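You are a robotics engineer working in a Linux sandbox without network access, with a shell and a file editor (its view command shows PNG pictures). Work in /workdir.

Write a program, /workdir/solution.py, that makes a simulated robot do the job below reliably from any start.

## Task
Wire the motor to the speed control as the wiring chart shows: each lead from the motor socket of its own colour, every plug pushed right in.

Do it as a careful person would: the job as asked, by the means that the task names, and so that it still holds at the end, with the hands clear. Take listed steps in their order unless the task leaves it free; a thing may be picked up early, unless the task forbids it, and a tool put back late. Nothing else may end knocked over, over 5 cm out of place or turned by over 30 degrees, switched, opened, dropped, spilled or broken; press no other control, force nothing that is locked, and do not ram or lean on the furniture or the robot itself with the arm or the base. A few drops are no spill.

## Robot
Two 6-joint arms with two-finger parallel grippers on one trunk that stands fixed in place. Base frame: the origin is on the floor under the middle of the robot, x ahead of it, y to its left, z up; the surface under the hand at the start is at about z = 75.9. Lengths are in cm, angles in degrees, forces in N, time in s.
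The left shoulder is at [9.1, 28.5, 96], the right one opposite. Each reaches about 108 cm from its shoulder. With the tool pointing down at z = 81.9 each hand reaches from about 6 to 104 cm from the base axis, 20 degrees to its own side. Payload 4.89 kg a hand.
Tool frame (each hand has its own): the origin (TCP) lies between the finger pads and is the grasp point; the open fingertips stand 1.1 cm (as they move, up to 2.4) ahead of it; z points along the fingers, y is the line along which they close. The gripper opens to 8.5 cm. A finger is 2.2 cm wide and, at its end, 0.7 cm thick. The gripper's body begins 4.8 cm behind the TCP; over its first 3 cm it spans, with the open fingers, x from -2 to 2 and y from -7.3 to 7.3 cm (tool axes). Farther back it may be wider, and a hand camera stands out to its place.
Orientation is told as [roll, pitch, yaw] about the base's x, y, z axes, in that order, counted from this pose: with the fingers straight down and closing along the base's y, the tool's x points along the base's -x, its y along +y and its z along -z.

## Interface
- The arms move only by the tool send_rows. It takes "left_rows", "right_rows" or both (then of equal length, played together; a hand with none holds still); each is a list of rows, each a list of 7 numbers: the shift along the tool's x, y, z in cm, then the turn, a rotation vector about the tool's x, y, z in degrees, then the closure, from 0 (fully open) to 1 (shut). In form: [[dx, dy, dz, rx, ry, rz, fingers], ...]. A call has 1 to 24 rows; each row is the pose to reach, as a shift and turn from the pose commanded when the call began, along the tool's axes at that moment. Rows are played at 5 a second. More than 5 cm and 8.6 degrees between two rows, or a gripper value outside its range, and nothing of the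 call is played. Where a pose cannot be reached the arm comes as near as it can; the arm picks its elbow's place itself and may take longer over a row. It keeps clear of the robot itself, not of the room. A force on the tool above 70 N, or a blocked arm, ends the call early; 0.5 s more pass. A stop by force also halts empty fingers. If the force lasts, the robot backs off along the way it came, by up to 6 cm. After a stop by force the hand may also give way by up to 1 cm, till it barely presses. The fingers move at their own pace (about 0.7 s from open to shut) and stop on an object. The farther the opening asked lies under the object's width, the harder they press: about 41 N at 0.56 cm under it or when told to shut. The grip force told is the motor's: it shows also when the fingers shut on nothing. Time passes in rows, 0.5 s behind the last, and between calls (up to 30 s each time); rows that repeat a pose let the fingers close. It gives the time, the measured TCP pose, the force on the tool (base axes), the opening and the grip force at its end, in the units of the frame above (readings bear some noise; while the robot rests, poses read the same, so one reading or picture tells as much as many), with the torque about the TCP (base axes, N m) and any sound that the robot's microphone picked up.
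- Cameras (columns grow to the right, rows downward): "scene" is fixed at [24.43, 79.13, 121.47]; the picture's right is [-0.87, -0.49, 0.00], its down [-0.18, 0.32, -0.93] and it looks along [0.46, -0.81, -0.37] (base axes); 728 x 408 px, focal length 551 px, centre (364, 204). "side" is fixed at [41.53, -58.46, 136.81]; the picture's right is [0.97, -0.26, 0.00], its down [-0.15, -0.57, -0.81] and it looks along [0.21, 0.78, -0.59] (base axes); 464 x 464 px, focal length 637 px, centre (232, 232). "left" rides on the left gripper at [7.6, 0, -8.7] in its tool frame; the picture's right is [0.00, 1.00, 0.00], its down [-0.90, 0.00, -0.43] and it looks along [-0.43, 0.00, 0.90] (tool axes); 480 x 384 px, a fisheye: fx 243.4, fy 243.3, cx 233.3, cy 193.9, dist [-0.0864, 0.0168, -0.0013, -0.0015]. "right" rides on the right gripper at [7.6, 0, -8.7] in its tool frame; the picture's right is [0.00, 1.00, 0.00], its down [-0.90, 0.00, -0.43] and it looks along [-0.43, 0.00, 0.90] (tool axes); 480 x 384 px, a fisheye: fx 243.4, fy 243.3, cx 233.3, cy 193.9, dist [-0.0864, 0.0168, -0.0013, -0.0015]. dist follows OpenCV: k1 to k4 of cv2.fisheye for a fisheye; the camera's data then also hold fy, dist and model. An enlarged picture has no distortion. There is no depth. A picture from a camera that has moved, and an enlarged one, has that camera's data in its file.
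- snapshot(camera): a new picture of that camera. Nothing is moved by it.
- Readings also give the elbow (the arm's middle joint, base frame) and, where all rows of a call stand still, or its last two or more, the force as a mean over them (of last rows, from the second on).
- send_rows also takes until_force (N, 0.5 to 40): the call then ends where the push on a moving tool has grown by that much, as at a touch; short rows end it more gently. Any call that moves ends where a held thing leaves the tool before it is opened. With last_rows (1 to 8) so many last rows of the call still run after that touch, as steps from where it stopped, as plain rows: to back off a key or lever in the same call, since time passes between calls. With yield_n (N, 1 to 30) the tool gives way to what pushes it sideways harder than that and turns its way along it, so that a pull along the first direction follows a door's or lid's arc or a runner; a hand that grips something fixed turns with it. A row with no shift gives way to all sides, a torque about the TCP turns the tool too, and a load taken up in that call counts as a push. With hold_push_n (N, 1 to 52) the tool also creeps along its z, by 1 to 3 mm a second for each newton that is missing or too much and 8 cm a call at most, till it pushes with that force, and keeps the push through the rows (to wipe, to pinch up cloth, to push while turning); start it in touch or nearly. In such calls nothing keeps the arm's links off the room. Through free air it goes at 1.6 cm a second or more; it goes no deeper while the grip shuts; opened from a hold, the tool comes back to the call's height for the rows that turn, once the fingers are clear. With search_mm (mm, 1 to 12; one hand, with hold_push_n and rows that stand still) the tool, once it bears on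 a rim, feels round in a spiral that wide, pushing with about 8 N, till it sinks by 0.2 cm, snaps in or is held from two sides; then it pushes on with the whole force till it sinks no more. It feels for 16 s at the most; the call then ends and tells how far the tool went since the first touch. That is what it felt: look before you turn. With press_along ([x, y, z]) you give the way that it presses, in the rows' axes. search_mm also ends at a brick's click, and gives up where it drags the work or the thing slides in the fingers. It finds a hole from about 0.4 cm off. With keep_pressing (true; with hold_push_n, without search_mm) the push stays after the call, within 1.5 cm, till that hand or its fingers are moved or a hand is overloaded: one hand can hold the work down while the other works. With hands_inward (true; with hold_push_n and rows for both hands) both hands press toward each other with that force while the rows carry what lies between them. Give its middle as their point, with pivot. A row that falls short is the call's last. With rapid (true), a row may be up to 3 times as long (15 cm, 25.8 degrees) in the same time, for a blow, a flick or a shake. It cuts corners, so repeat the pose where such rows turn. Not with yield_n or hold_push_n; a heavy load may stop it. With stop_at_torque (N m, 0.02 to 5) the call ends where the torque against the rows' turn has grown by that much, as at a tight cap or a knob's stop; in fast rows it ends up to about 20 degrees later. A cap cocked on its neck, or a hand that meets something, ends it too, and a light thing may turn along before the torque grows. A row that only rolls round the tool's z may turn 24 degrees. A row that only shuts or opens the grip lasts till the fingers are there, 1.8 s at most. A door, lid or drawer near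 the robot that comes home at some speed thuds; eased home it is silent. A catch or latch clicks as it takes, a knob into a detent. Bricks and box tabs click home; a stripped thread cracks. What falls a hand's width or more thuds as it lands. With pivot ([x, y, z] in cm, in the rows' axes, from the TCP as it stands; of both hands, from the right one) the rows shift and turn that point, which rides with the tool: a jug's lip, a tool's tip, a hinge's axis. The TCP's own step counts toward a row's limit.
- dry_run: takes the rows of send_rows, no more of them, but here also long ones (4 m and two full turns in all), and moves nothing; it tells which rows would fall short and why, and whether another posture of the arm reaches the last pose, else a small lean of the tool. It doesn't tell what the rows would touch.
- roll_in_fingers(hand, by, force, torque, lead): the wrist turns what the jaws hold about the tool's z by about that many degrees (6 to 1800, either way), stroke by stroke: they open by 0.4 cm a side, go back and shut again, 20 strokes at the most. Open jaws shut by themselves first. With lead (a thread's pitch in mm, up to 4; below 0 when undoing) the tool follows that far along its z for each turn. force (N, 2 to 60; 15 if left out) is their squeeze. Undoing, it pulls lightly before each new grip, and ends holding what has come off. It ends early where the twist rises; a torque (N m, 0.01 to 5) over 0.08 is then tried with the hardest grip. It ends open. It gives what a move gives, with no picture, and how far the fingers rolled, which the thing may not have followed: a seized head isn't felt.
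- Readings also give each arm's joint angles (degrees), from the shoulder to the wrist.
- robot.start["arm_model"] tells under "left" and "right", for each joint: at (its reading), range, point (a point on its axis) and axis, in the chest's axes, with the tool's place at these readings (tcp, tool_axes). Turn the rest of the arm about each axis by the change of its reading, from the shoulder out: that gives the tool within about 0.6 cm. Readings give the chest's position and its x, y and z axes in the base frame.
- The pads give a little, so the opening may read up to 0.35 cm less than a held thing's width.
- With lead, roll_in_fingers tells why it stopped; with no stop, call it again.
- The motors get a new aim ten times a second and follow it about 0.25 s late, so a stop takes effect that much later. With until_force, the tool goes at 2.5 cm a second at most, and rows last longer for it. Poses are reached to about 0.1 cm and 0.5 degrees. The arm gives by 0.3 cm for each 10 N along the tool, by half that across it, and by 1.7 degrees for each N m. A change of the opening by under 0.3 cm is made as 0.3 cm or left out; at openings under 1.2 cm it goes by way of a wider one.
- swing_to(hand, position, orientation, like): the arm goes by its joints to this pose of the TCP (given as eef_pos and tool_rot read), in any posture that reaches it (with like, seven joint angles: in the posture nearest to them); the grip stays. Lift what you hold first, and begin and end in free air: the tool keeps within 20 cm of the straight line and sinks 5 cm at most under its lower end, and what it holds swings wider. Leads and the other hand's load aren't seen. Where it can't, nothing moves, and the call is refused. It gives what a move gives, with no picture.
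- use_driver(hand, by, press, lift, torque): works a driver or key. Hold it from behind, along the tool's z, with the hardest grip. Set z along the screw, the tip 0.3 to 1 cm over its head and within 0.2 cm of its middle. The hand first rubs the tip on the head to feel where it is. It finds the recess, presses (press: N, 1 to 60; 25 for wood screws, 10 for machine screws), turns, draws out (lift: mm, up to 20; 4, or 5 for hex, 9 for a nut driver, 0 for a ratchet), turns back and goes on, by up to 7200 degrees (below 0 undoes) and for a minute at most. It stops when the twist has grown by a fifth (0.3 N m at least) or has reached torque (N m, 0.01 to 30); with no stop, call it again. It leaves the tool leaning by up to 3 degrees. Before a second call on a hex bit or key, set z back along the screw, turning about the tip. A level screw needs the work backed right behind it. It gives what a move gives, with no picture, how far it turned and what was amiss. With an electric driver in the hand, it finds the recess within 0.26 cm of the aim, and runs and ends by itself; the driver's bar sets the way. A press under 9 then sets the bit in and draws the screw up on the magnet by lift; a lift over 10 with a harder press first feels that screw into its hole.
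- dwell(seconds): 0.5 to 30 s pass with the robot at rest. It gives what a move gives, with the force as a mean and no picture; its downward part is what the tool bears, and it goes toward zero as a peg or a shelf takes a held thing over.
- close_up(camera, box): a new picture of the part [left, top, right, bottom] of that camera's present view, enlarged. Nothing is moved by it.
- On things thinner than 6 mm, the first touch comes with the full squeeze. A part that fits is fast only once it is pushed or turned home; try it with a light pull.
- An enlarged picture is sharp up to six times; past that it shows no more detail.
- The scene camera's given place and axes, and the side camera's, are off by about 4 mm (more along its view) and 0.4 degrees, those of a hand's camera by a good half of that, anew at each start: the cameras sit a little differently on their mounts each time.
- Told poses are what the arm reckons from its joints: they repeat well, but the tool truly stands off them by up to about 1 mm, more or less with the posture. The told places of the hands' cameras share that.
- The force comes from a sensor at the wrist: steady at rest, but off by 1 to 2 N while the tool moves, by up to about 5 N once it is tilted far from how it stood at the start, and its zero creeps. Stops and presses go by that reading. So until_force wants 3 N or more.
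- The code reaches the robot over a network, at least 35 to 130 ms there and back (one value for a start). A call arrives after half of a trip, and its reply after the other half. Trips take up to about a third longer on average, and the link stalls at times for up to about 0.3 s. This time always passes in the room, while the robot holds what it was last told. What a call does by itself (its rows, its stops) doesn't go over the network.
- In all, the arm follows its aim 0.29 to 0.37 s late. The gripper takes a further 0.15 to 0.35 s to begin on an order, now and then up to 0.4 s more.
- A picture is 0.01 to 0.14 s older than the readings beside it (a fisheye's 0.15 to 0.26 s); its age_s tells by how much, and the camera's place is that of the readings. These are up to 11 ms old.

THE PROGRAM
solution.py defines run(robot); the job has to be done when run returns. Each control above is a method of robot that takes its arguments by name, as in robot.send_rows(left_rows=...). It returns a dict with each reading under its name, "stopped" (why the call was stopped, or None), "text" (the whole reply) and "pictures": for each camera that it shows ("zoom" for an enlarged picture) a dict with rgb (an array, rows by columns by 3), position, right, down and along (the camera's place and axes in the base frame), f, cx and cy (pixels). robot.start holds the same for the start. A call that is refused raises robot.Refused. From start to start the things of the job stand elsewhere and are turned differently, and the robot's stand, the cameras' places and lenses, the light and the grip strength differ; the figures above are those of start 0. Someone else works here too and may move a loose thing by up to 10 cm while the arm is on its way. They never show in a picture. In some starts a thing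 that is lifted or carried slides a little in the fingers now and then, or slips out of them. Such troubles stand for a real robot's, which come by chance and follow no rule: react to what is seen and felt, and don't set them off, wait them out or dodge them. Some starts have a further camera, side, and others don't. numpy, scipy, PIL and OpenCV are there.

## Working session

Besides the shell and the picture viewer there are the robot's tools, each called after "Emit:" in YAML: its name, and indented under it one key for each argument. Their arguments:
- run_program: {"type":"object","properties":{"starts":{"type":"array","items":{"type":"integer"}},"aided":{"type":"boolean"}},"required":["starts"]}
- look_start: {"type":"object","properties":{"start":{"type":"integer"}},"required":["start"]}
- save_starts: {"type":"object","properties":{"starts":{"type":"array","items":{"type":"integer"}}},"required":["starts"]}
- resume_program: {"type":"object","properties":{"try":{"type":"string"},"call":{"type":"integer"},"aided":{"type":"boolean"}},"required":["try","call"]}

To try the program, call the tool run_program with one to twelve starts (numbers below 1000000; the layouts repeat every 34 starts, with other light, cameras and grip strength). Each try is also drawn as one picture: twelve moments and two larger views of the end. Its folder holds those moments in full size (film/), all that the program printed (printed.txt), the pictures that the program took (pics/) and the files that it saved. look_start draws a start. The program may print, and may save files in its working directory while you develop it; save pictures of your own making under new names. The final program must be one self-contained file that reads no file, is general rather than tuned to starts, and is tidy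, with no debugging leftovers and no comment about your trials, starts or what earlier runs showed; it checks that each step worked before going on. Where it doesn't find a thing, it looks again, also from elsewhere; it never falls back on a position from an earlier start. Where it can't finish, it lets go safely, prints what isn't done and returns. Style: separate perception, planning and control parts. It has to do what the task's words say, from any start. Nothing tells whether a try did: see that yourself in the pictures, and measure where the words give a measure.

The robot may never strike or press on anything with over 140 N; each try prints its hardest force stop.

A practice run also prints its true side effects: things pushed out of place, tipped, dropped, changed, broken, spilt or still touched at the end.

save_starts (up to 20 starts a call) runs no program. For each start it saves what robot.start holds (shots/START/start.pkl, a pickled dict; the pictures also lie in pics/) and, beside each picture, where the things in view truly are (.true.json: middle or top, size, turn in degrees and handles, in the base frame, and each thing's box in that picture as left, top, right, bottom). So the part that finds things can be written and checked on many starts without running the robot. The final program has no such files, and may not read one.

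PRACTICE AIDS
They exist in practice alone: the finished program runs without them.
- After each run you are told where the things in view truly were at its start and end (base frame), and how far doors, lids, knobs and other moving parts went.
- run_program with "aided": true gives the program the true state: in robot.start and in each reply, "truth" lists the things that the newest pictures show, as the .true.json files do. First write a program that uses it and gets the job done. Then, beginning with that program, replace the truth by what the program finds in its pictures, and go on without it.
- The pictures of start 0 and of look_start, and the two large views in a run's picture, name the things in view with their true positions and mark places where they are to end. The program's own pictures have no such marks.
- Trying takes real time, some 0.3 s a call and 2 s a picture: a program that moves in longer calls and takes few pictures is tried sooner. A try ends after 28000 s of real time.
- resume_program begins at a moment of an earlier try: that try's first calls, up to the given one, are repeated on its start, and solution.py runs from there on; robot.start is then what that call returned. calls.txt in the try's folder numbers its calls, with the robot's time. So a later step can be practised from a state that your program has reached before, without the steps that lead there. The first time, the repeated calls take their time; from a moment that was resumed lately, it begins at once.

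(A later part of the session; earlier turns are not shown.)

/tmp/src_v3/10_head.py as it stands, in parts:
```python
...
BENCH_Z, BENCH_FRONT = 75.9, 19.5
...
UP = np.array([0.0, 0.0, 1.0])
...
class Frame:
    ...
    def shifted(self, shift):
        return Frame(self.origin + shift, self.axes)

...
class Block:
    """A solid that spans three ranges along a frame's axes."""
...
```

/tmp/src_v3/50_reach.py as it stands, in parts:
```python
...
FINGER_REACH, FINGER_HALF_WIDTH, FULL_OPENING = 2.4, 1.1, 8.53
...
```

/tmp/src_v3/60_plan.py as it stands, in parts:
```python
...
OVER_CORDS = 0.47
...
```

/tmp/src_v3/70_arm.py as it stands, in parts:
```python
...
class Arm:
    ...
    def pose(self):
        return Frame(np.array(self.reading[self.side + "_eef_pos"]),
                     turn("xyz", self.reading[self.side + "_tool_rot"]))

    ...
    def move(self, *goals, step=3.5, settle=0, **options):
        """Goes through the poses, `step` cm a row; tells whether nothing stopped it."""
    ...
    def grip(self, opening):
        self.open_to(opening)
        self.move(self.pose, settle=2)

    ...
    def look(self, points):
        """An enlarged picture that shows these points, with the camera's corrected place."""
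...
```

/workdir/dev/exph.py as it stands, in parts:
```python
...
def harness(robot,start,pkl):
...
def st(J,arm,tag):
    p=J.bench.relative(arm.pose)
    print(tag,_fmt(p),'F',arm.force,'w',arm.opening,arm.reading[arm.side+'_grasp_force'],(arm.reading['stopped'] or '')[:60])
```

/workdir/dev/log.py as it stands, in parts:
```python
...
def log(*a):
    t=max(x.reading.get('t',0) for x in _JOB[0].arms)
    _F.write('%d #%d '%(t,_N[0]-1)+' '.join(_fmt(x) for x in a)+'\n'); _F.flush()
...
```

```bash
cd /workdir; cat src/30_boxes.py; cat dev/build.py dev/log.py dev/odd.py dev/lg.sh dev/exph.py dev/lp.py
```

```text
def find_motor_box(picture, control):
    """The motor's terminal box, which stands in line with the speed control, or None."""
    step = 0.2
    y, z = np.meshgrid(np.arange(-50, 50, step), np.arange(2.4, 5.7, step))
    face, inside = picture.sample(control.point(0, y, z))
    face = cv2.blur(face, (6, 6))
    strength = {colour: value * inside for colour, value in hues(face).items()}
    stride = round(SOCKET_PITCH / step)
    row = lambda image: np.stack([np.roll(image, -k * stride, 1) for k in range(-2, 3)])
    score = sum(row(value).max(0) for value in strength.values())
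    score -= 0.5 * np.maximum(row(sum(strength.values())).sum(0) - 3, 0)
    score[:, np.abs(y[0]) < 2 * BOX_HALF_WIDTH] = 0
    discs = row(face)
    fits = np.zeros_like(score)
    for i, j in zip(*np.nonzero(score > 2.0)):
        fits[i, j] = score[i, j] * name_colours(discs[:, i, j])[1]
    fits = cv2.blur(fits, (5, 5))
    if fits.max() < 0.8:
        return None
    return control.moved(0, y.flat[fits.argmax()])


def socket_points(box):
    return box.point(0, SOCKET_PITCH * np.arange(-2, 3), SOCKET_HEIGHT)


def edge_field(flat, step):
    """A flattened picture's edges as complex numbers that point to the bright side, up to 1 long."""
    grey = cv2.GaussianBlur(np.log(flat.mean(-1) + 20), (0, 0), 0.04 / step)
    dy, dx = np.gradient(grey, step)
    return (dx + 1j * dy) / (np.hypot(dx, dy) + 0.5)


def ring_response(edges, radius, width, step, order):
    """For each place, how well edges follow a circle round it; order 2 takes either side as bright."""
    half = int((radius + 2.5 * width) / step) + 1
    v, u = np.mgrid[-half:half + 1, -half:half + 1] * step
    ring = np.exp(-0.5 * ((np.hypot(u, v) - radius) / width) ** 2)
    ring = ring / ring.sum() * np.exp(1j * order * np.arctan2(v, u))
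    edges = edges ** order
    return cv2.filter2D(edges.real, -1, ring.real) + cv2.filter2D(edges.imag, -1, ring.imag)


def peak(score):
    """The row and column of a score's maximum, to a fraction of a cell, and the maximum."""
    index = np.array(np.unravel_index(score.argmax(), score.shape))
    place = index.astype(float)
    for axis, unit in enumerate(np.eye(score.ndim, dtype=int)):
        if 0 < index[axis] < score.shape[axis] - 1:
            low, top, high = (score[tuple(index + k * unit)] for k in (-1, 0, 1))
            place[axis] += 0.5 * (high - low) / max(2 * top - low - high, 1e-9)
    return place, float(score.max())


def find_sockets(picture, box, leeway):
    """Where the five sockets appear (pixels) and how clearly, given the box to within `leeway`."""
    step = 0.04
    y, z = np.meshgrid(np.arange(-275, 276) * step, SOCKET_HEIGHT + np.arange(-90, 91) * step)
    face, inside = picture.sample(box.point(0, y, z))
    edges = edge_field(face, step) * inside
    response = ring_response(edges, DISC_RADIUS, 0.07, step, 2) + ring_response(edges, HOLE_RADIUS, 0.03, step, 1)
    stride, far, near = round(SOCKET_PITCH / step), round(leeway / step), round(0.35 / step)
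    tolerant = ndimage.maximum_filter(response, near)
    total = sum(np.roll(tolerant, k * stride, 1) for k in range(-2, 3))
    total = cv2.blur(total, (near, near))[90 - far:91 + far, 275 - far:276 + far]
    row, column = np.round(peak(total)[0]).astype(int) + [90 - far, 275 - far]
    pixels, clarity = [], []
    for k in range(-2, 3):
        top, left = row - near, column + k * stride - near
        (i, j), value = peak(response[top:top + 2 * near + 1, left:left + 2 * near + 1])
        pixels.append(picture.project(box.point(0, y[0, 0] + (left + j) * step, z[0, 0] + (top + i) * step)))
        clarity.append(value)
    return np.array(pixels), np.array(clarity)


@dataclass
class Sighting:
    """The sockets of one box in one picture of a hand's camera."""
    box: str
    picture: Picture
    told: Frame
    pixels: np.ndarray
    clear: np.ndarray


def remounted(camera, error):
    """The camera's frame, corrected by a shift and a small turn in its own axes."""
    return camera.holding(Frame(error[:3], Rotation.from_rotvec(error[3:], degrees=True).as_matrix()))


def fit_survey(sightings, guesses):
    """The boxes' frames and the camera's mounting error that explain the sightings, and the misfit."""
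    names = sorted({s.box for s in sightings})

    def unpack(values):
        boxes = {name: Frame.level([x, y, BENCH_Z + values[6]], yaw)
                 for name, (x, y, yaw) in zip(names, values[7:].reshape(-1, 3))}
        return boxes, values[:6]

    def misses(values):
        boxes, error = unpack(values)
        return np.concatenate([
            ((s.picture.pixels(remounted(s.told, error).inner(socket_points(boxes[s.box]))) - s.pixels)
             / s.picture.focal)[s.clear].ravel() for s in sightings])

    spread = np.array([0.25, 0.25, 0.3, 0.25, 0.25, 0.25, 0.08])
    start = np.concatenate([np.zeros(7)] + [[*guesses[n].origin[:2], guesses[n].yaw] for n in names])
    values = least_squares(lambda v: np.concatenate([misses(v) / 0.001, v[:7] / spread]), start,
                           loss="soft_l1", f_scale=2.0).x
    return *unpack(values), float(np.sqrt(np.mean(misses(values) ** 2)))


def socket_colours(picture, box):
    """The colours of a box's five sockets from right to left, and how sure that is."""
    angle, radius = np.meshgrid(np.linspace(0, 2 * np.pi, 24), [0.55, 0.7, 0.85])
    return name_colours([np.median(picture.sample(box.point(
        0, k * SOCKET_PITCH + radius * np.cos(angle), SOCKET_HEIGHT + radius * np.sin(angle)))[0], axis=(0, 1))
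        for k in range(-2, 3)])


def lettering(picture, points):
    """A printed word, cut to its outline and scaled to a standard size."""
    grey = cv2.GaussianBlur(picture.sample(points)[0].mean(-1), (0, 0), 1.0)
    ink = np.maximum(1 - grey / np.percentile(grey, 85, axis=1, keepdims=True), 0)
    labels, _ = ndimage.label(ink > 0.45 * ink.max())
    middle = labels[labels.shape[0] * 2 // 5:labels.shape[0] * 3 // 5]
    rows, columns = np.nonzero(np.isin(labels, middle[middle > 0]) if middle.any() else labels >= 0)
    word = cv2.resize(ink[rows.min():rows.max() + 1, columns.min():columns.max() + 1], (48, 14),
                      interpolation=cv2.INTER_AREA)
    word = cv2.GaussianBlur(word, (0, 0), 1.0)
    word -= word.mean()
    return word.ravel() / max(np.linalg.norm(word), 1e-6)


def read_chart(picture, control):
    """The lead colour for each of the speed control's sockets from right to left, and how sure.

    Each colour patch has a terminal's name printed under it, which is matched with
    the names printed over the sockets.
    """
    colours, sureness = name_colours(chart_patches(picture, control))
    across, up = np.meshgrid(np.arange(1.6, -1.6, -0.04), np.arange(0.62, -0.62, -0.04))
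    on_chart = [lettering(picture, control.point(NAME_SETBACK + up, k * SOCKET_PITCH + across, BOX_HEIGHT))
                for k in range(-2, 3)]
    on_face = [lettering(picture, control.point(0, k * SOCKET_PITCH + across, NAME_HEIGHT + up))
               for k in range(-2, 3)]
    likeness = np.array(on_face) @ np.array(on_chart).T
    sockets, patches = linear_sum_assignment(-likeness)
    return [colours[p] for p in patches], min(sureness, float(likeness[sockets, patches].min()))


import glob,sys,re
t=''.join(open(f).read() for f in sorted(glob.glob('/workdir/src/*.py'))).rstrip()+'\n'
clean=''.join(l for l in t.splitlines(True) if not re.match(r'\s*log\(',l))
open('/workdir/dev/sol.py','w').write(clean)
if sys.argv[1:]:
    for f in sys.argv[1:]: t+='\n\n'+open(f).read()
else: t=clean
open('/workdir/solution.py','w').write(t)
import pickle as _pk, sys as _sys, time as _time
_N=[0]; _JOB=[None]; _LAST=[None]
def _fmt(v):
    if isinstance(v,Job): return ''
    if isinstance(v,(float,np.floating)): return '%.2f'%v
    if isinstance(v,Plug):
        b=_JOB[0].bench; return '%s %.1f %.1f %d %.2f'%(v.colour[:3],*b.inner(v.frame.origin)[:2],wrap(v.frame.yaw-b.yaw),v.score)
    if isinstance(v,Frame): return '<%s|%s>'%(_fmt(v.origin),_fmt(Rotation.from_matrix(v.axes).as_euler('xyz',degrees=True)))
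    if isinstance(v,(list,tuple,np.ndarray)): return '['+('; ' if len(v) and isinstance(v[0],Plug) else ' ').join(_fmt(x) for x in v)+']'
    return str(v)[:110]
_F=open('log.txt','w')
def log(*a):
    t=max(x.reading.get('t',0) for x in _JOB[0].arms)
    _F.write('%d #%d '%(t,_N[0]-1)+' '.join(_fmt(x) for x in a)+'\n'); _F.flush()
_init=Job.__init__
def _init2(self,robot):
    _JOB[0]=self
    class R:
        start=robot.start; Refused=robot.Refused
        def __getattr__(s,n):
            def f(**k):
                r=getattr(robot,n)(**k); _LAST[0]=r
                if n not in('close_up','snapshot'):
                    L=[l[:160] for l in r['text'].splitlines() if l.startswith('heard') or 'leant' in l or 'short' in l or 'blocked' in l or 'left the' in l]
                    if r['stopped'] and 'as much as was asked' not in r['stopped']: L.append('STOP in '+_sys._getframe(2).f_code.co_name+'/'+_sys._getframe(3).f_code.co_name+' '+r['stopped'][-90:]); L.append(r['stopped'][:110])
                    if L: log('  !',*L)
                return r
            return f
    _init(self,R())
Job.__init__=_init2
_look=Arm.look
def _look2(self,points):
    p=_look(self,points); f=_sys._getframe(1)
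    if f.f_code.co_name.startswith('<'): f=f.f_back
    tag=f.f_code.co_name; J=_JOB[0]; note={}
    while f is not None:
        for k,v in f.f_locals.items():
            if k in note: continue
            if k=='grip' and isinstance(v,Frame): note[k]=(v.origin,v.axes)
            if k=='socket' and isinstance(v,Socket): note[k]=(v.colour,v.frame.origin,v.frame.axes)
            if k=='plug' and isinstance(v,Plug): note[k]=(v.colour,v.frame.origin,v.frame.axes)
        f=f.f_back
    d=dict(rgb=p.rgb.astype(np.uint8),origin=p.frame.origin,axes=p.frame.axes,told=(p.told.origin,p.told.axes),focal=p.focal,centre=p.centre,hand=(self.pose.origin,self.pose.axes),side=self.side,
           boxes={k:(b.origin,b.axes) for k,b in J.boxes.items()},points=np.array(points),note=note,t=self.reading.get('t'),opening=self.opening,truth=_LAST[0].get('truth'),
           sockets=[(s.box,s.colour,s.frame.origin,s.frame.axes,s.filled) for s in J.sockets])
    _pk.dump(d,open('%03d_%s.pkl'%(_N[0],tag),'wb')); _N[0]+=1
    return p
Arm.look=_look2
"""prints only the tries that were not plain sailing"""
import sys,re,glob
for d in sys.argv[1:]:
    T=open(d+'/log.txt').read().split('NEXT')
    print('==',d,len(T)-1,'tries', open(d+'/printed.txt').read()[:300] if glob.glob(d+'/printed.txt') else '')
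    short=[]
    for i,b in enumerate(T[1:]):
        tag=T[i].rsplit('\n',1)[-1]
        L=[re.sub(r'^\d+ #\d+ *','',l) for l in b.split('\n')[:-1]]
        L=[l for l in L if not l.startswith(('plugs','close','seats','outline'))]
        keys=[l.split()[0] for l in L[1:]]
        plain=keys[:10]==['grasp','down','grip','carry','held','carry','hole','probe','!','push'] and 'False' in L[2]
        if keys.count('push')==1 and keys.count('probe')<=2 and keys.count('hole')==1 and 'rock' not in keys and 'spot' not in keys and 'True' in L[-1] and 'push' in L[-1]:
            plain=True; m=re.search(r'\[\S+ (\S+) (\S+)',L[1]); short.append(('p2' if keys.count('probe')==2 else '.')+('h' if keys.count('held')>1 else '')+('e' if float(m.group(2)) else ''))
        if keys==['grasp','down','grip','spot','carry'] and 'True' in L[-1]: short.append('S'); continue
        if not plain:
            s=' | '.join(l[:130] for l in L if not re.match(r'second|carry True [13]\.\d+ None|! heard: snap$',l))
            s=re.sub(r'-?0\.00\b','0',s); s=re.sub(r'(\d\.\d)0\b',r'\1',s).replace(' False','')
            s=re.sub(r'; the commanded[^|]*','',s).replace('the force on the tool changed by as much as was asked','FORCE'); s=re.sub(r'stopped in row (\d+) \(\w+ hand\):',r'@\1',s)
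            print(tag,s); short.append('X')
    print('  ',*short)
for d in "$@"; do echo "== $d"; grep -v "plugs \|close \|survey\| fit \| control \[\| motor \[" $d/log.txt | cut -c1-170 | awk '/NEXT/{printf "\n"} {printf "%s | ", $0}' | sed 's/[0-9]* #[0-9]* \(grasp\|down\|grip\|carry\|hole\|probe\|push\|held\|spot\|  !\)/\1/g; s/carry True [13].[0-9]* None | //g; s/  ! heard: snap | //g; s/-\?0\.00\b/0/g; s/ False//g; s/\([0-9]\.[0-9]\)0\b/\1/g'; echo; done
import pickle
def harness(robot,start,pkl):
    s=pickle.load(open(f'/workdir/shots/{start}/start.pkl','rb'))
    class R:
        Refused=robot.Refused
        def __getattr__(_,n): return getattr(robot,n)
    r=R(); r.start=s
    J=Job(r); d=pickle.load(open(pkl,'rb'))
    now=robot.dwell(seconds=0.5)
    for a in J.arms: a.reading=now; a.closure=1-min(a.opening/FULL_OPENING,1)
    J.boxes={k:Frame(*v) for k,v in d['boxes'].items()}
    J.sockets=[Socket(b,c,Frame(o,a),f) for b,c,o,a,f in d['sockets']]
    arm=[a for a in J.arms if a.side==d['side']][0]
    rel=Frame(*d['told']).relative(Frame(d['origin'],d['axes']))
    arm.mount_error=np.concatenate([rel.origin,Rotation.from_matrix(rel.axes).as_rotvec(degrees=True)])
    J.workers=[arm]; J.active=arm
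    import glob,os
    for f in sorted(glob.glob(os.path.dirname(pkl)+'/*.pkl'))[::-1]:
        e=pickle.load(open(f,'rb'))
        if e['side']!=arm.side:
            o=[a for a in J.arms if a.side==e['side']][0]; rel=Frame(*e['told']).relative(Frame(e['origin'],e['axes']))
            o.mount_error=np.concatenate([rel.origin,Rotation.from_matrix(rel.axes).as_rotvec(degrees=True)]); J.workers.append(o); break
    return J,arm
def st(J,arm,tag):
    p=J.bench.relative(arm.pose)
    print(tag,_fmt(p),'F',arm.force,'w',arm.opening,arm.reading[arm.side+'_grasp_force'],(arm.reading['stopped'] or '')[:60])
import sys,pickle,glob,cv2,numpy as np,importlib
sys.path.insert(0,'/workdir/dev')
import sol
from sol import *
from mont import mont,load
def lp(f):
    d=pickle.load(open(f,'rb'))
    p=Picture.__new__(Picture); p.rgb=d['rgb'].astype(np.float32); p.frame=Frame(d['origin'],d['axes']); p.told=Frame(*d['told']); p.focal=d['focal']; p.centre=d['centre']; p.dist=None
    p.hand=Frame(*d['hand']); p.d=d; p.boxes={k:Frame(*v) for k,v in d['boxes'].items()}
    return p
def u8(x): return np.clip(x,0,255).astype(np.uint8)
COL={'red':(255,0,0),'blue':(0,0,255),'yellow':(255,200,0),'black':(0,160,0),'white':(255,0,255)}
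def draw_view(v,plugs,sc=1):
    im=u8(v.flat).copy(); im[~v.seen]//=2
    im=cv2.resize(im,None,fx=sc,fy=sc,interpolation=cv2.INTER_CUBIC)
    def px(P): return np.round((((v.frame.inner(P)[...,:2]-v.corner)/v.step+0.5)*sc-0.5)[...,::-1]*16).astype(np.int32)
    for p in plugs:
        cv2.polylines(im,[px(p.frame.point([-1.5,1.5,1.5,-1.5],[-.85,-.85,.85,.85]))],True,COL[p.colour],1,cv2.LINE_AA,4)
        cv2.polylines(im,[px(p.frame.point([2.9,3.6]))],False,COL[p.colour],1,cv2.LINE_AA,4)
    return im
```

```bash
cd /workdir; python3 dev/odd.py runs/020_start38 runs/020_start57 runs/020_start39 runs/020_start53; cat /tmp/ord.py; cat dev/ed.py
```

```text
== runs/020_start38 12 tries 
56 #13    [red -1.5 -36.2 -88 0.89] motor 0 | grasp right [3.8 9.7 0 <[1.05 0 -2.52]|[-14.0 0 -90]>] | down [0.02 -0.04 -0.1] True | grip 3.0 42.8 | spot <[-7.5 -20.99 0.65]|[0 0 -88.25]> | ! STOP in grip/release at 70 N (the readings are from after the stop)
173 #29    [blu -5.5 -30.2 -99 1.04] motor 0 | grasp right [2.4 0 0 <[0.25 0 -2.22]|[0 0 0]>] | down [0.01 -0.08 -0.01] | grip 1.29 42.6 | held [-0.08 -0.09 -0.01 -0.46] 1.05 | hole 0 1.19 | probe 0 0.04 [0.11 -0.02 0.03] True | probe 0 0.18 [0.4 -0.03 0.13] | push 0.83 | rock 1.34 True [-6.2 4.5 3.2]
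423 #65    [yel -14.8 -3.6 118 1.06] control 0 | grasp right [2.4 0.1 0 <[0.25 0 -2.22]|[0 0 0]>] | down [0.02 0 0.04] | grip 1.29 42.9 | held [0.17 -0.04 0 10.69] 1.13 | held [0.14 -0.03 0.01 10.78] 1.1 | held [0.14 -0.02 0.01 10.99] 1.03 | hole -0.03 1.19 | probe 0 0.04 [0.53 -0.04 -0.13] | push 1.32 | rock 1.61 True [-3.8 6.1 -1.0]
   S X . . X . . . . . X .
== runs/020_start57 18 tries 
196 #31    [bla -6.9 3.4 70 0.81] control 0 | grasp left [2.4 2.46 -2.5 <[0.25 0 -2.22]|[7.0 0 0]>] | down [0.05 0 -0.43] | grip 1.36 25.1 | held [0.58 0.24 0.16 -12.66] 0.37 | held [-0.88 0.18 -0.02 2.8] 0.49 | held [1.4 0.21 0.11 -1.25] 0.67 | hole 0 0.56 | probe 0 0.04 [-0.73 -0.08 0] True | probe 0 0.18 [-0.72 -0.04 0.1] True | probe 0 -0.1 [-0.72 0 0.05] True | probe 0 0.32 [-0.72 0.01 0.07] True | probe 0.15 0.08 [-0.72 0.04 0.15] True | probe -0.15 0.08 [-0.71 0.05 0.14] True | probe 0 -0.25 [-0.66 -0.09 -0.16] True | held [-1.08 -0.02 -0.04 -1.26] 0.46 | held [-0.85 -0.01 -0.02 2.81] 0.59 | carry 1.28 @4 FORCE| spot <[-6.0 0.38 0.65]|[0 0 72.9]>
285 #41    [bla -5.3 2.2 38 0.99] control 1 | grasp left [2.4 0.07 0 <[0.25 0 -2.22]|[0 0 0]>] | down [-0.06 0.02 -1.92] True
340 #53    [bla -6.3 2.0 29 0.86] control 3 | grasp left [2.4 8.72 -2.5 <[0.25 0 -2.22]|[-7.0 0 0]>] | down [-0.03 -0.02 0.09] | grip 1.79 26.4
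376 #61    [bla -6.5 2.0 29 0.96] control 4 | grasp left [3.8 8.51 0 <[0.55 0 -2.52]|[-7.0 0 -90]>] | down [-0.08 -0.08 -0.4] True | grip 0 20.5
695 #111    [bla -9.4 3.7 32 0.76] control 5 | grasp left [2.4 1.54 0 <[-0.1 0 -2.22]|[7.0 0 0]>] | down [-0.06 0.02 0.04] | grip 1.31 26.6 | carry 1.31 @11 FORCE| spot <[-8.0 3.54 0.65]|[0 0 33.3]> | carry 1.31 @5 FORCE
   S . . . X X S X X S . .h . . . . X .
== runs/020_start39 17 tries 
195 #35    [red -2.4 5.0 80 0.76] control 0 | grasp left None | room blue | ! heard: pop | spot <[-6.5 3.6 0.65]|[0 0 0]>
260 #44    [red -6.2 8.0 90 0.95] control 2 | grasp left [2.4 0.82 0 <[0.25 0 -2.22]|[0 6.0 0]>] | down [-0.03 0.05 -0.06] | grip 1.27 39.5 | held [0.13 0.03 0.02 10.22] 1.11 | held [0.12 0.02 0.01 9.26] 1.04 | held [0.17 0.03 0.01 9.92] 1.16 | hole 0 1.19 | probe 0 0.04 [0.56 0 -0.15] | push 1.15 | rock 1.58 True [-10.3 -1.1 -2.4]
348 #60    [red -6.3 -32.6 -77 0.96] motor 1 | grasp right [2.4 0.06 0 <[0.25 0 -2.22]|[0 0 0]>] | down [-0.01 -0.04 -0.8] True
368 #64    [red -6.4 -32.6 -77 0.99] motor 2 | grasp right [2.4 0.88 0 <[0.25 0 -2.22]|[0 6.0 0]>] | down [0 -0.04 -0.93] True
   S .h . S X S X .h X X . . . . . . .
== runs/020_start53 12 tries 
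   S .h S .h . . . . . . . .
import sys,re; sys.path.insert(0,'/workdir/dev')
from lp import *
N={c[:3]:c for c in COLOURS}
for f in sorted(glob.glob('/workdir/runs/01[245]_*/log.txt')):
    L=open(f).read().splitlines(); cur=None
    for l in L:
        if ' plugs ' in l: cur=l
        if ' NEXT ' in l: break
    P=[Plug(N[m[0]],Frame.level([float(m[1]),float(m[2]),BENCH_Z+.65],int(m[3])),float(m[4])) for m in re.findall(r'(\w{3}) (-?[\d.]+) (-?[\d.]+) (-?\d+) ([\d.]+)',cur.split('plugs')[1])]
    S=[Socket('control',c,Frame.level([0,3.6*(k-2),BENCH_Z+4],0)) for k,c in enumerate(['black','yellow','red','blue','white'])]+[Socket('motor',c,Frame.level([0,-23+3.6*(k-2),BENCH_Z+4],0)) for k,c in enumerate(['yellow','black','red','white','blue'])]
    out=[]
    pairs=pair_up(P,S)
    while pairs:
        p,s=next_pair(pairs,S); s.filled=True; pairs=[q for q in pairs if q[1] is not s]; out.append('%s%s%.0f'%(s.colour[:3],s.box[0].upper(),-p.frame.origin[0]))
    print(f.split('/')[3][9:],' '.join(out))
def sub(f,a,b):
    s=open(f).read(); assert s.count(a)==1,(f,a,s.count(a)); open(f,'w').write(s.replace(a,b))
```

```bash
cd /workdir; ls runs/020_start38 | head -30; sed -n 1,45p runs/020_start38/calls.txt | cut -c1-200; sed -n 10,24p runs/020_start38/log.txt | cut -c1-200
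```

```text
000_find_boxes.pkl
001_survey.pkl
002_survey.pkl
003_survey.pkl
004_survey.pkl
005_survey.pkl
006_survey.pkl
007_find_plugs.pkl
008_find_plugs.pkl
009_find_plugs.pkl
010_look_closely.pkl
011_find_plugs.pkl
012_find_plugs.pkl
013_find_plugs.pkl
014_look_closely.pkl
015_find_plugs.pkl
016_find_plugs.pkl
017_find_plugs.pkl
018_look_closely.pkl
019_check_grip.pkl
020_look_at_hole.pkl
021_find_plugs.pkl
022_find_plugs.pkl
023_find_plugs.pkl
024_look_closely.pkl
025_check_grip.pkl
026_look_at_hole.pkl
027_find_plugs.pkl
028_find_plugs.pkl
029_find_plugs.pkl
1 3.9 s send_rows
2 8.5 s send_rows
3 8.6 s close_up
4 10.8 s send_rows
5 10.9 s close_up
6 13.7 s send_rows
7 13.8 s close_up
8 17.0 s send_rows
9 17.1 s close_up
10 19.9 s send_rows
11 20.0 s close_up
12 22.8 s send_rows
13 22.8 s close_up
14 26.0 s send_rows
15 26.1 s close_up
16 28.5 s send_rows
17 28.6 s close_up
18 28.7 s close_up
19 28.8 s close_up
20 34.0 s send_rows
21 34.1 s close_up
22 38.8 s send_rows
23 42.6 s send_rows
24 44.5 s send_rows
25 48.9 s send_rows
26 51.0 s send_rows
27 52.7 s send_rows
28 54.1 s send_rows
29 56.8 s send_rows
30 56.9 s close_up
31 57.0 s close_up
32 57.1 s close_up
33 62.2 s send_rows
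34 62.3 s close_up
35 67.4 s send_rows
36 71.4 s send_rows
37 73.2 s send_rows
38 78.5 s send_rows
39 83.7 s send_rows
40 87.3 s send_rows
41 89.4 s send_rows
42 90.5 s send_rows
43 92.5 s send_rows
44 94.8 s send_rows
45 94.9 s close_up
26 #6 motor [45.27 -57.30 75.86] -44.93 [yellow black red white blue] 1.00
28 #9 plugs  [blu -6.2 10.6 90 1.09; blu -5.7 -30.3 -89 1.07; yel -14.5 -3.9 91 1.02; yel -7.2 -43.7 -81 1.02; bla -11.1 4.8 88 0.96; bla -14.4 -35.7 -82 0.93; red -1.2 3.9 92 0.91; red -1.4 -36.8 -87
28 #9 NEXT  [red -1.2 3.9 92 0.91] control 0
34 #10 close  [red -0.9 3.9 86 0.89; blu -6.1 9.9 -84 0.71]
34 #10 outline [red -1.0 4.1 91 0.89] 1.82
34 #10 grasp right [3.80 7.30 0.00 <[0.30 -0.00 -2.52]|[7.00 0.00 90.00]>]
42 #10 down [-0.04 0.02 -0.04] False
44 #10 grip 3.00 42.30
44 #10 spot <[-7.50 4.06 0.65]|[0.00 0.00 90.00]>
48 #10 carry True 3.00 None
56 #13 plugs  [blu -6.2 10.6 89 1.10; yel -14.5 -3.9 91 1.09; blu -5.7 -30.5 -89 1.06; yel -7.2 -43.7 -81 1.02; bla -11.1 4.8 88 0.93; red -1.5 -36.2 -88 0.89; bla -14.4 -35.7 -82 0.87; whi -11.2 -27.
56 #13 NEXT  [red -1.5 -36.2 -88 0.89] motor 0
62 #14 close  [blu -5.7 -30.2 -86 1.09; red -1.5 -36.0 -87 1.08; yel -7.3 -42.6 90 0.70; bla 2.3 -33.1 -177 0.41]
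62 #14 outline [red -1.5 -36.0 -88 1.08] 1.82
62 #14 grasp right [3.80 9.70 0.00 <[1.05 0.00 -2.52]|[-14.00 0.00 -90.00]>]
```

```bash
cd /workdir; cat > /tmp/e1.py <<'EOF'
def run(robot):
    J,arm=harness(robot,4,'/workdir/runs/020_start38/014_look_closely.pkl')
    arm.closure=1
    st(J,arm,'start')
    lowest = BENCH_Z + FINGER_REACH + OVER_CORDS
    arm.move(arm.pose.shifted(UP * (lowest - arm.pose.origin[2])), step=0.3, until_force=3)
    st(J,arm,'down')
    arm.reading=robot.dwell(seconds=0.5); st(J,arm,'dwell')
    arm.look(Block(arm.pose,(-4,4),(-5,5),(-2.4,)).corners)
    robot.close_up(camera='right',box=[120,100,360,340])
    for w in (2.8,3.1,3.4,3.9):
        arm.grip(w); st(J,arm,'open %.1f'%w)
    robot.close_up(camera='right',box=[120,100,360,340])
EOF
python3 dev/build.py dev/log.py dev/exph.py /tmp/e1.py
```

```text
(no output)
```

Emit:
resume_program:
  try: "020_start38"
  call: 39
  aided: true

```text
start 38: the program ran to its end; ended at 99 s after 11 calls; force stops 0; side effects: none; picture: runs/021_start38/film.png
truly, at the start (base frame, cm): yellow patch lead middle [37.2, -50.0, 76.3]; yellow plug middle [48.6, -33.2, 76.5], turned 51.0 degrees; yellow plug middle [25.6, -66.7, 76.5], turned -61.0 degrees; white patch lead middle [49.6, -39.2, 76.2]; white plug middle [64.4, -25.0, 76.5], turned -61.0 degrees; white plug middle [34.1, -52.5, 76.6], turned -145.0 degrees; black patch lead middle [41.4, -42.6, 76.2]; black plug middle [57.1, -29.6, 76.5], turned 27.0 degrees; black plug middle [26.1, -56.1, 76.5], turned -146.0 degrees; blue patch lead middle [50.3, -43.8, 76.2]; blue plug middle [64.6, -29.1, 76.5], turned 73.0 degrees; blue plug middle [36.0, -58.5, 76.5], turned -149.0 degrees; red patch lead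 middle [49.1, -51.6, 76.2]; red plug middle [63.8, -37.2, 76.5], turned 10.0 degrees; red plug middle [34.5, -65.9, 76.5], turned -170.0 degrees; hand brush middle [29.0, -120.9, 99.9], turned -131.0 degrees
truly, at the end (base frame, cm): yellow patch lead middle [37.1, -49.9, 76.3]; yellow plug middle [48.5, -33.1, 76.5], turned 91.0 degrees; yellow plug middle [25.6, -66.7, 76.5], turned -70.0 degrees; white patch lead middle [49.6, -38.9, 76.2]; white plug middle [64.5, -24.8, 76.5], turned 121.0 degrees; white plug middle [34.2, -52.4, 76.6], turned -142.0 degrees; black patch lead middle [41.4, -42.6, 76.2]; black plug middle [57.1, -29.6, 76.5], turned 31.0 degrees; black plug middle [26.1, -56.1, 76.5], turned -140.0 degrees; blue patch lead middle [50.8, -44.3, 76.2]; blue plug middle [64.7, -29.3, 76.5], turned -26.0 degrees; blue plug middle [36.1, -58.5, 76.5], turned 31.0 degrees; red patch lead middle [49.6, -37.9, 76.6]; red plug middle [63.8, -27.9, 76.5], turned -29.0 degrees; red plug middle [40.9, -51.9, 76.5], turned -6.0 degrees; meter switch middle [74.7, -54.9, 78.2], turned to 0.0 degrees (shut 0.0, open 90.0)
truly, parts that move: meter switch turns from 0 (shut) to 90 (open) degrees: 0 at the start, 0 to 0 on the way, 0 at the end; red mains switch turns from 0 (shut) to 90 (open) degrees: 0 at the start, 0 to 0 on the way, 0 at the end
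start <[-9.05 -21.55 9.71]|[-0.20 -14.00 1.79]> F [ 0.1 -0.7 -0.1] w 3.0 42.9 
down <[-9.03 -21.58 3.08]|[-0.20 -14.00 1.79]> F [ 0.5 -0.4  0.4] w 3.0 42.3 stopped in row 1 (right hand): the force on the tool changed
dwell <[-9.03 -21.58 3.08]|[-0.20 -14.00 1.79]> F [ 0.4 -0.3  0.2] w 3.0 43.3 
open 2.8 <[-9.03 -21.58 3.08]|[-0.20 -14.00 1.79]> F [ 0.4 -0.4  0.4] w 3.0 7.2 
open 3.1 <[-9.03 -21.58 3.09]|[-0.20 -14.00 1.79]> F [ 0.6 -0.4  0.9] w 3.03 0.0 
open 3.4 <[-9.03 -21.58 3.10]|[-0.20 -14.00 1.79]> F [ 0.4 -0.2  0.4] w 3.37 0.0 
open 3.9 <[-9.03 -21.58 3.10]|[-0.20 -14.00 1.79]> F [ 0.5 -0.5  0.2] w 3.85 0.1
```

```bash
cd /workdir; cat > /tmp/e1.py <<'EOF'
def run(robot):
    J,arm=harness(robot,4,'/workdir/runs/020_start38/014_look_closely.pkl')
    arm.closure=1
    print(robot.start['text'][:900])
    st(J,arm,'start')
    robot.close_up(camera='right',box=[140,150,340,350])
    arm.grip(3.9); st(J,arm,'open'); print(arm.reading['text'][:900])
    robot.close_up(camera='right',box=[140,150,340,350])
EOF
python3 dev/build.py dev/log.py dev/exph.py /tmp/e1.py
```

```text
(no output)
```

Emit:
resume_program:
  try: "020_start38"
  call: 41

```text
start 38: the program ran to its end; ended at 93 s after 4 calls; force stops 0; side effects: patch red lead is still touched; picture: runs/022_start38/film.png
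truly, at the start (base frame, cm): yellow patch lead middle [37.2, -50.0, 76.3]; yellow plug middle [48.6, -33.2, 76.5], turned 51.0 degrees; yellow plug middle [25.6, -66.7, 76.5], turned -61.0 degrees; white patch lead middle [49.6, -39.2, 76.2]; white plug middle [64.4, -25.0, 76.5], turned -61.0 degrees; white plug middle [34.1, -52.5, 76.6], turned -145.0 degrees; black patch lead middle [41.4, -42.6, 76.2]; black plug middle [57.1, -29.6, 76.5], turned 27.0 degrees; black plug middle [26.1, -56.1, 76.5], turned -146.0 degrees; blue patch lead middle [50.3, -43.8, 76.2]; blue plug middle [64.6, -29.1, 76.5], turned 73.0 degrees; blue plug middle [36.0, -58.5, 76.5], turned -149.0 degrees; red patch lead middle [49.1, -51.6, 76.2]; red plug middle [63.8, -37.2, 76.5], turned 10.0 degrees; red plug middle [34.5, -65.9, 76.5], turned -170.0 degrees; hand brush middle [29.0, -120.9, 99.9], turned -131.0 degrees
truly, at the end (base frame, cm): yellow patch lead middle [37.1, -49.9, 76.3]; yellow plug middle [48.6, -33.1, 76.5], turned 113.0 degrees; yellow plug middle [25.6, -66.7, 76.5], turned -79.0 degrees; white patch lead middle [49.6, -38.9, 76.2]; white plug middle [64.5, -24.8, 76.5], turned 111.0 degrees; white plug middle [34.2, -52.4, 76.6], turned -142.0 degrees; black patch lead middle [41.4, -42.6, 76.2]; black plug middle [57.1, -29.6, 76.5], turned 32.0 degrees; black plug middle [26.1, -56.1, 76.5], turned -139.0 degrees; blue patch lead middle [50.8, -44.2, 76.2]; blue plug middle [64.7, -29.3, 76.5], turned -27.0 degrees; blue plug middle [36.1, -58.5, 76.5], turned -26.0 degrees; red patch lead middle [49.7, -37.5, 76.6]; red plug middle [63.7, -27.9, 76.5], turned -27.0 degrees; red plug middle [41.3, -51.3, 76.6], turned -106.0 degrees; meter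 switch middle [74.7, -54.9, 78.2], turned to 0.0 degrees (shut 0.0, open 90.0)
truly, parts that move: meter switch turns from 0 (shut) to 90 (open) degrees: 0 at the start, 0 to 0 on the way, 0 at the end
t: 89.4
left_eef_pos: [38.0, 37.98, 105.81]
left_tool_rot: [0.1, 0.0, 0.0]
left_wrist_force: [-0.6, 0.3, 0.3]
left_moment: [-0.05, -0.1, -0.01]
left_grip_width: 8.51
left_grasp_force: 0.0
left_joint angles: [-17.3, -27.6, 0.0, 122.9, 95.3, 90.1, -17.3]
left_elbow: [-12.61, 35.49, 133.71]
right_eef_pos: [40.18, -49.5, 78.93]
right_tool_rot: [-0.2, -14.0, -43.1]
right_wrist_force: [0.5, -0.3, 0.5]
right_moment: [0.04, 0.08, 0.05]
right_grip_width: 3.0
right_grasp_force: 42.5
right_joint angles: [-33.0, 9.7, 0.0, 155.3, 178.8, 92.6, 9.9]
right_elbow: [12.41, -45.28, 137.89]
right joints allow a turn about the tool's z of: [160.0, -180.0]
chest position: [-0.0, 0.01, 96.01]
chest axes: [[1.0, 0.0, 0.0], [0.0, 1.0, 0.0], [0.0, 0.0, 1.0]]
stopped in row 6 (right hand): the force on the tool changed by as much as was asked; the commanded pose now lies on the row's line, as far along as the tool
start <[-9.10 -21.12 3.09]|[-0.20 -14.00 1.79]> F [ 0.3 -0.3  0.6] w 3.0 42.9 
open <[-9.10 -21.12 3.09]|[-0.20 -14.00 1.79]> F [ 0.4 -0.2  0.7] w 3.89 0.0 
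t: 92.4
left_eef_pos: [37.99, 37.98, 105.81]
left_tool_rot: [0.1, 0.0, 0.0]
left_wrist_force: [-0.6, 0.2, 0.1]
left_mean force: [-0.65, 0.27, 0.29]
left_moment: [-0.05, -0.09, -0.01]
left_grip_width: 8.51
left_grasp_force: 0.0
left_joint angles: [-17.3, -27.6, 0.0, 122.9, 95.3, 90.1, -17.3]
left_elbow: [-12.61, 35.49, 133.71]
right_eef_pos: [40.18, -49.5, 78.93]
right_tool_rot: [-0.2, -14.0, -43.1]
right_wrist_force: [0.4, -0.2, 0.7]
right_mean force: [0.34, -0.18, 0.66]
right_moment: [0.02, 0.09, 0.04]
right_grip_width: 3.89
right_grasp_force: 0.0
right_joint angles: [-32.9, 9.7, 0.0, 155.3, 178.8, 92.6, 9.9]
right_elbow: [12.41, -45.28, 137.89]
right joints allow a turn about the tool's z of: [160.0, -180.0]
chest position: [-0.0, 0.01, 96.01]
chest axes: [[1.0, 0.0, 0.0], [0.0, 1.0, 0.0], [0.0, 0.0, 1.0]]
```

```bash
cd /workdir; python3 - <<'EOF'
import glob,re,numpy as np,collections
D=collections.defaultdict(list)
for f in sorted(glob.glob('runs/01[45]_*/log.txt')+glob.glob('runs/020_*/log.txt')):
    for b in open(f).read().split('NEXT')[1:]:
        c=re.search(r'\[(\w{3})',b).group(1)
        H=re.findall(r'held \[([^\]]*)\] (\S+)',b)
        if H:
            cl=[float(h[1]) for h in H]; D[c].append(cl[0])
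            if min(cl)<0.75: print(f.split('/')[1],c,H,'snap' in b, b.count('probe'))
for c,v in D.items(): print(c,len(v),np.percentile(v,[0,5,25,50]).round(2))
EOF
```

```text
015_start17 whi [('-0.03 0.01 0.03 0.25', '0.71')] True 1
015_start19 whi [('-0.19 -0.12 0.02 6.59', '0.80'), ('-0.10 -0.11 0.04 7.18', '0.78'), ('0.07 0.02 -0.02 5.54', '0.77'), ('0.09 0.03 0.06 -8.87', '0.46'), ('-0.07 0.12 -0.01 -5.51', '0.60')] False 14
015_start23 whi [('-0.58 -0.04 -0.10 -2.87', '0.75'), ('-0.63 0.00 0.06 4.92', '0.78'), ('-0.63 -0.07 0.06 4.83', '0.68'), ('-0.06 0.04 -0.04 -3.17', '0.75'), ('-0.03 -0.08 0.05 0.39', '0.75'), ('-0.08 -0.07 0.04 0.15', '0.79')] False 2
015_start23 whi [('-0.45 -0.05 0.05 4.25', '0.63'), ('-0.45 -0.07 0.07 5.99', '0.73'), ('-0.41 -0.05 0.05 6.11', '0.64')] False 0
020_start43 whi [('-0.05 -0.01 0.01 0.02', '0.70')] True 1
020_start46 whi [('0.03 0.01 0.05 -4.22', '0.71'), ('0.06 0.02 0.06 -4.06', '0.59'), ('0.04 0.02 0.05 -4.17', '0.97')] True 1
020_start55 red [('0.07 -0.04 -0.03 -7.80', '0.69'), ('0.10 -0.20 -0.03 0.51', '0.85'), ('0.04 -0.23 -0.05 0.48', '0.84')] True 1
020_start57 bla [('0.58 0.24 0.16 -12.66', '0.37'), ('-0.88 0.18 -0.02 2.80', '0.49'), ('1.40 0.21 0.11 -1.25', '0.67'), ('-1.08 -0.02 -0.04 -1.26', '0.46'), ('-0.85 -0.01 -0.02 2.81', '0.59')] False 7
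blu 41 [0.96 1.02 1.1  1.13]
bla 42 [0.37 1.06 1.16 1.18]
whi 43 [0.63 0.71 0.81 0.85]
red 39 [0.69 0.88 1.06 1.12]
yel 41 [0.98 0.99 1.07 1.13]
```

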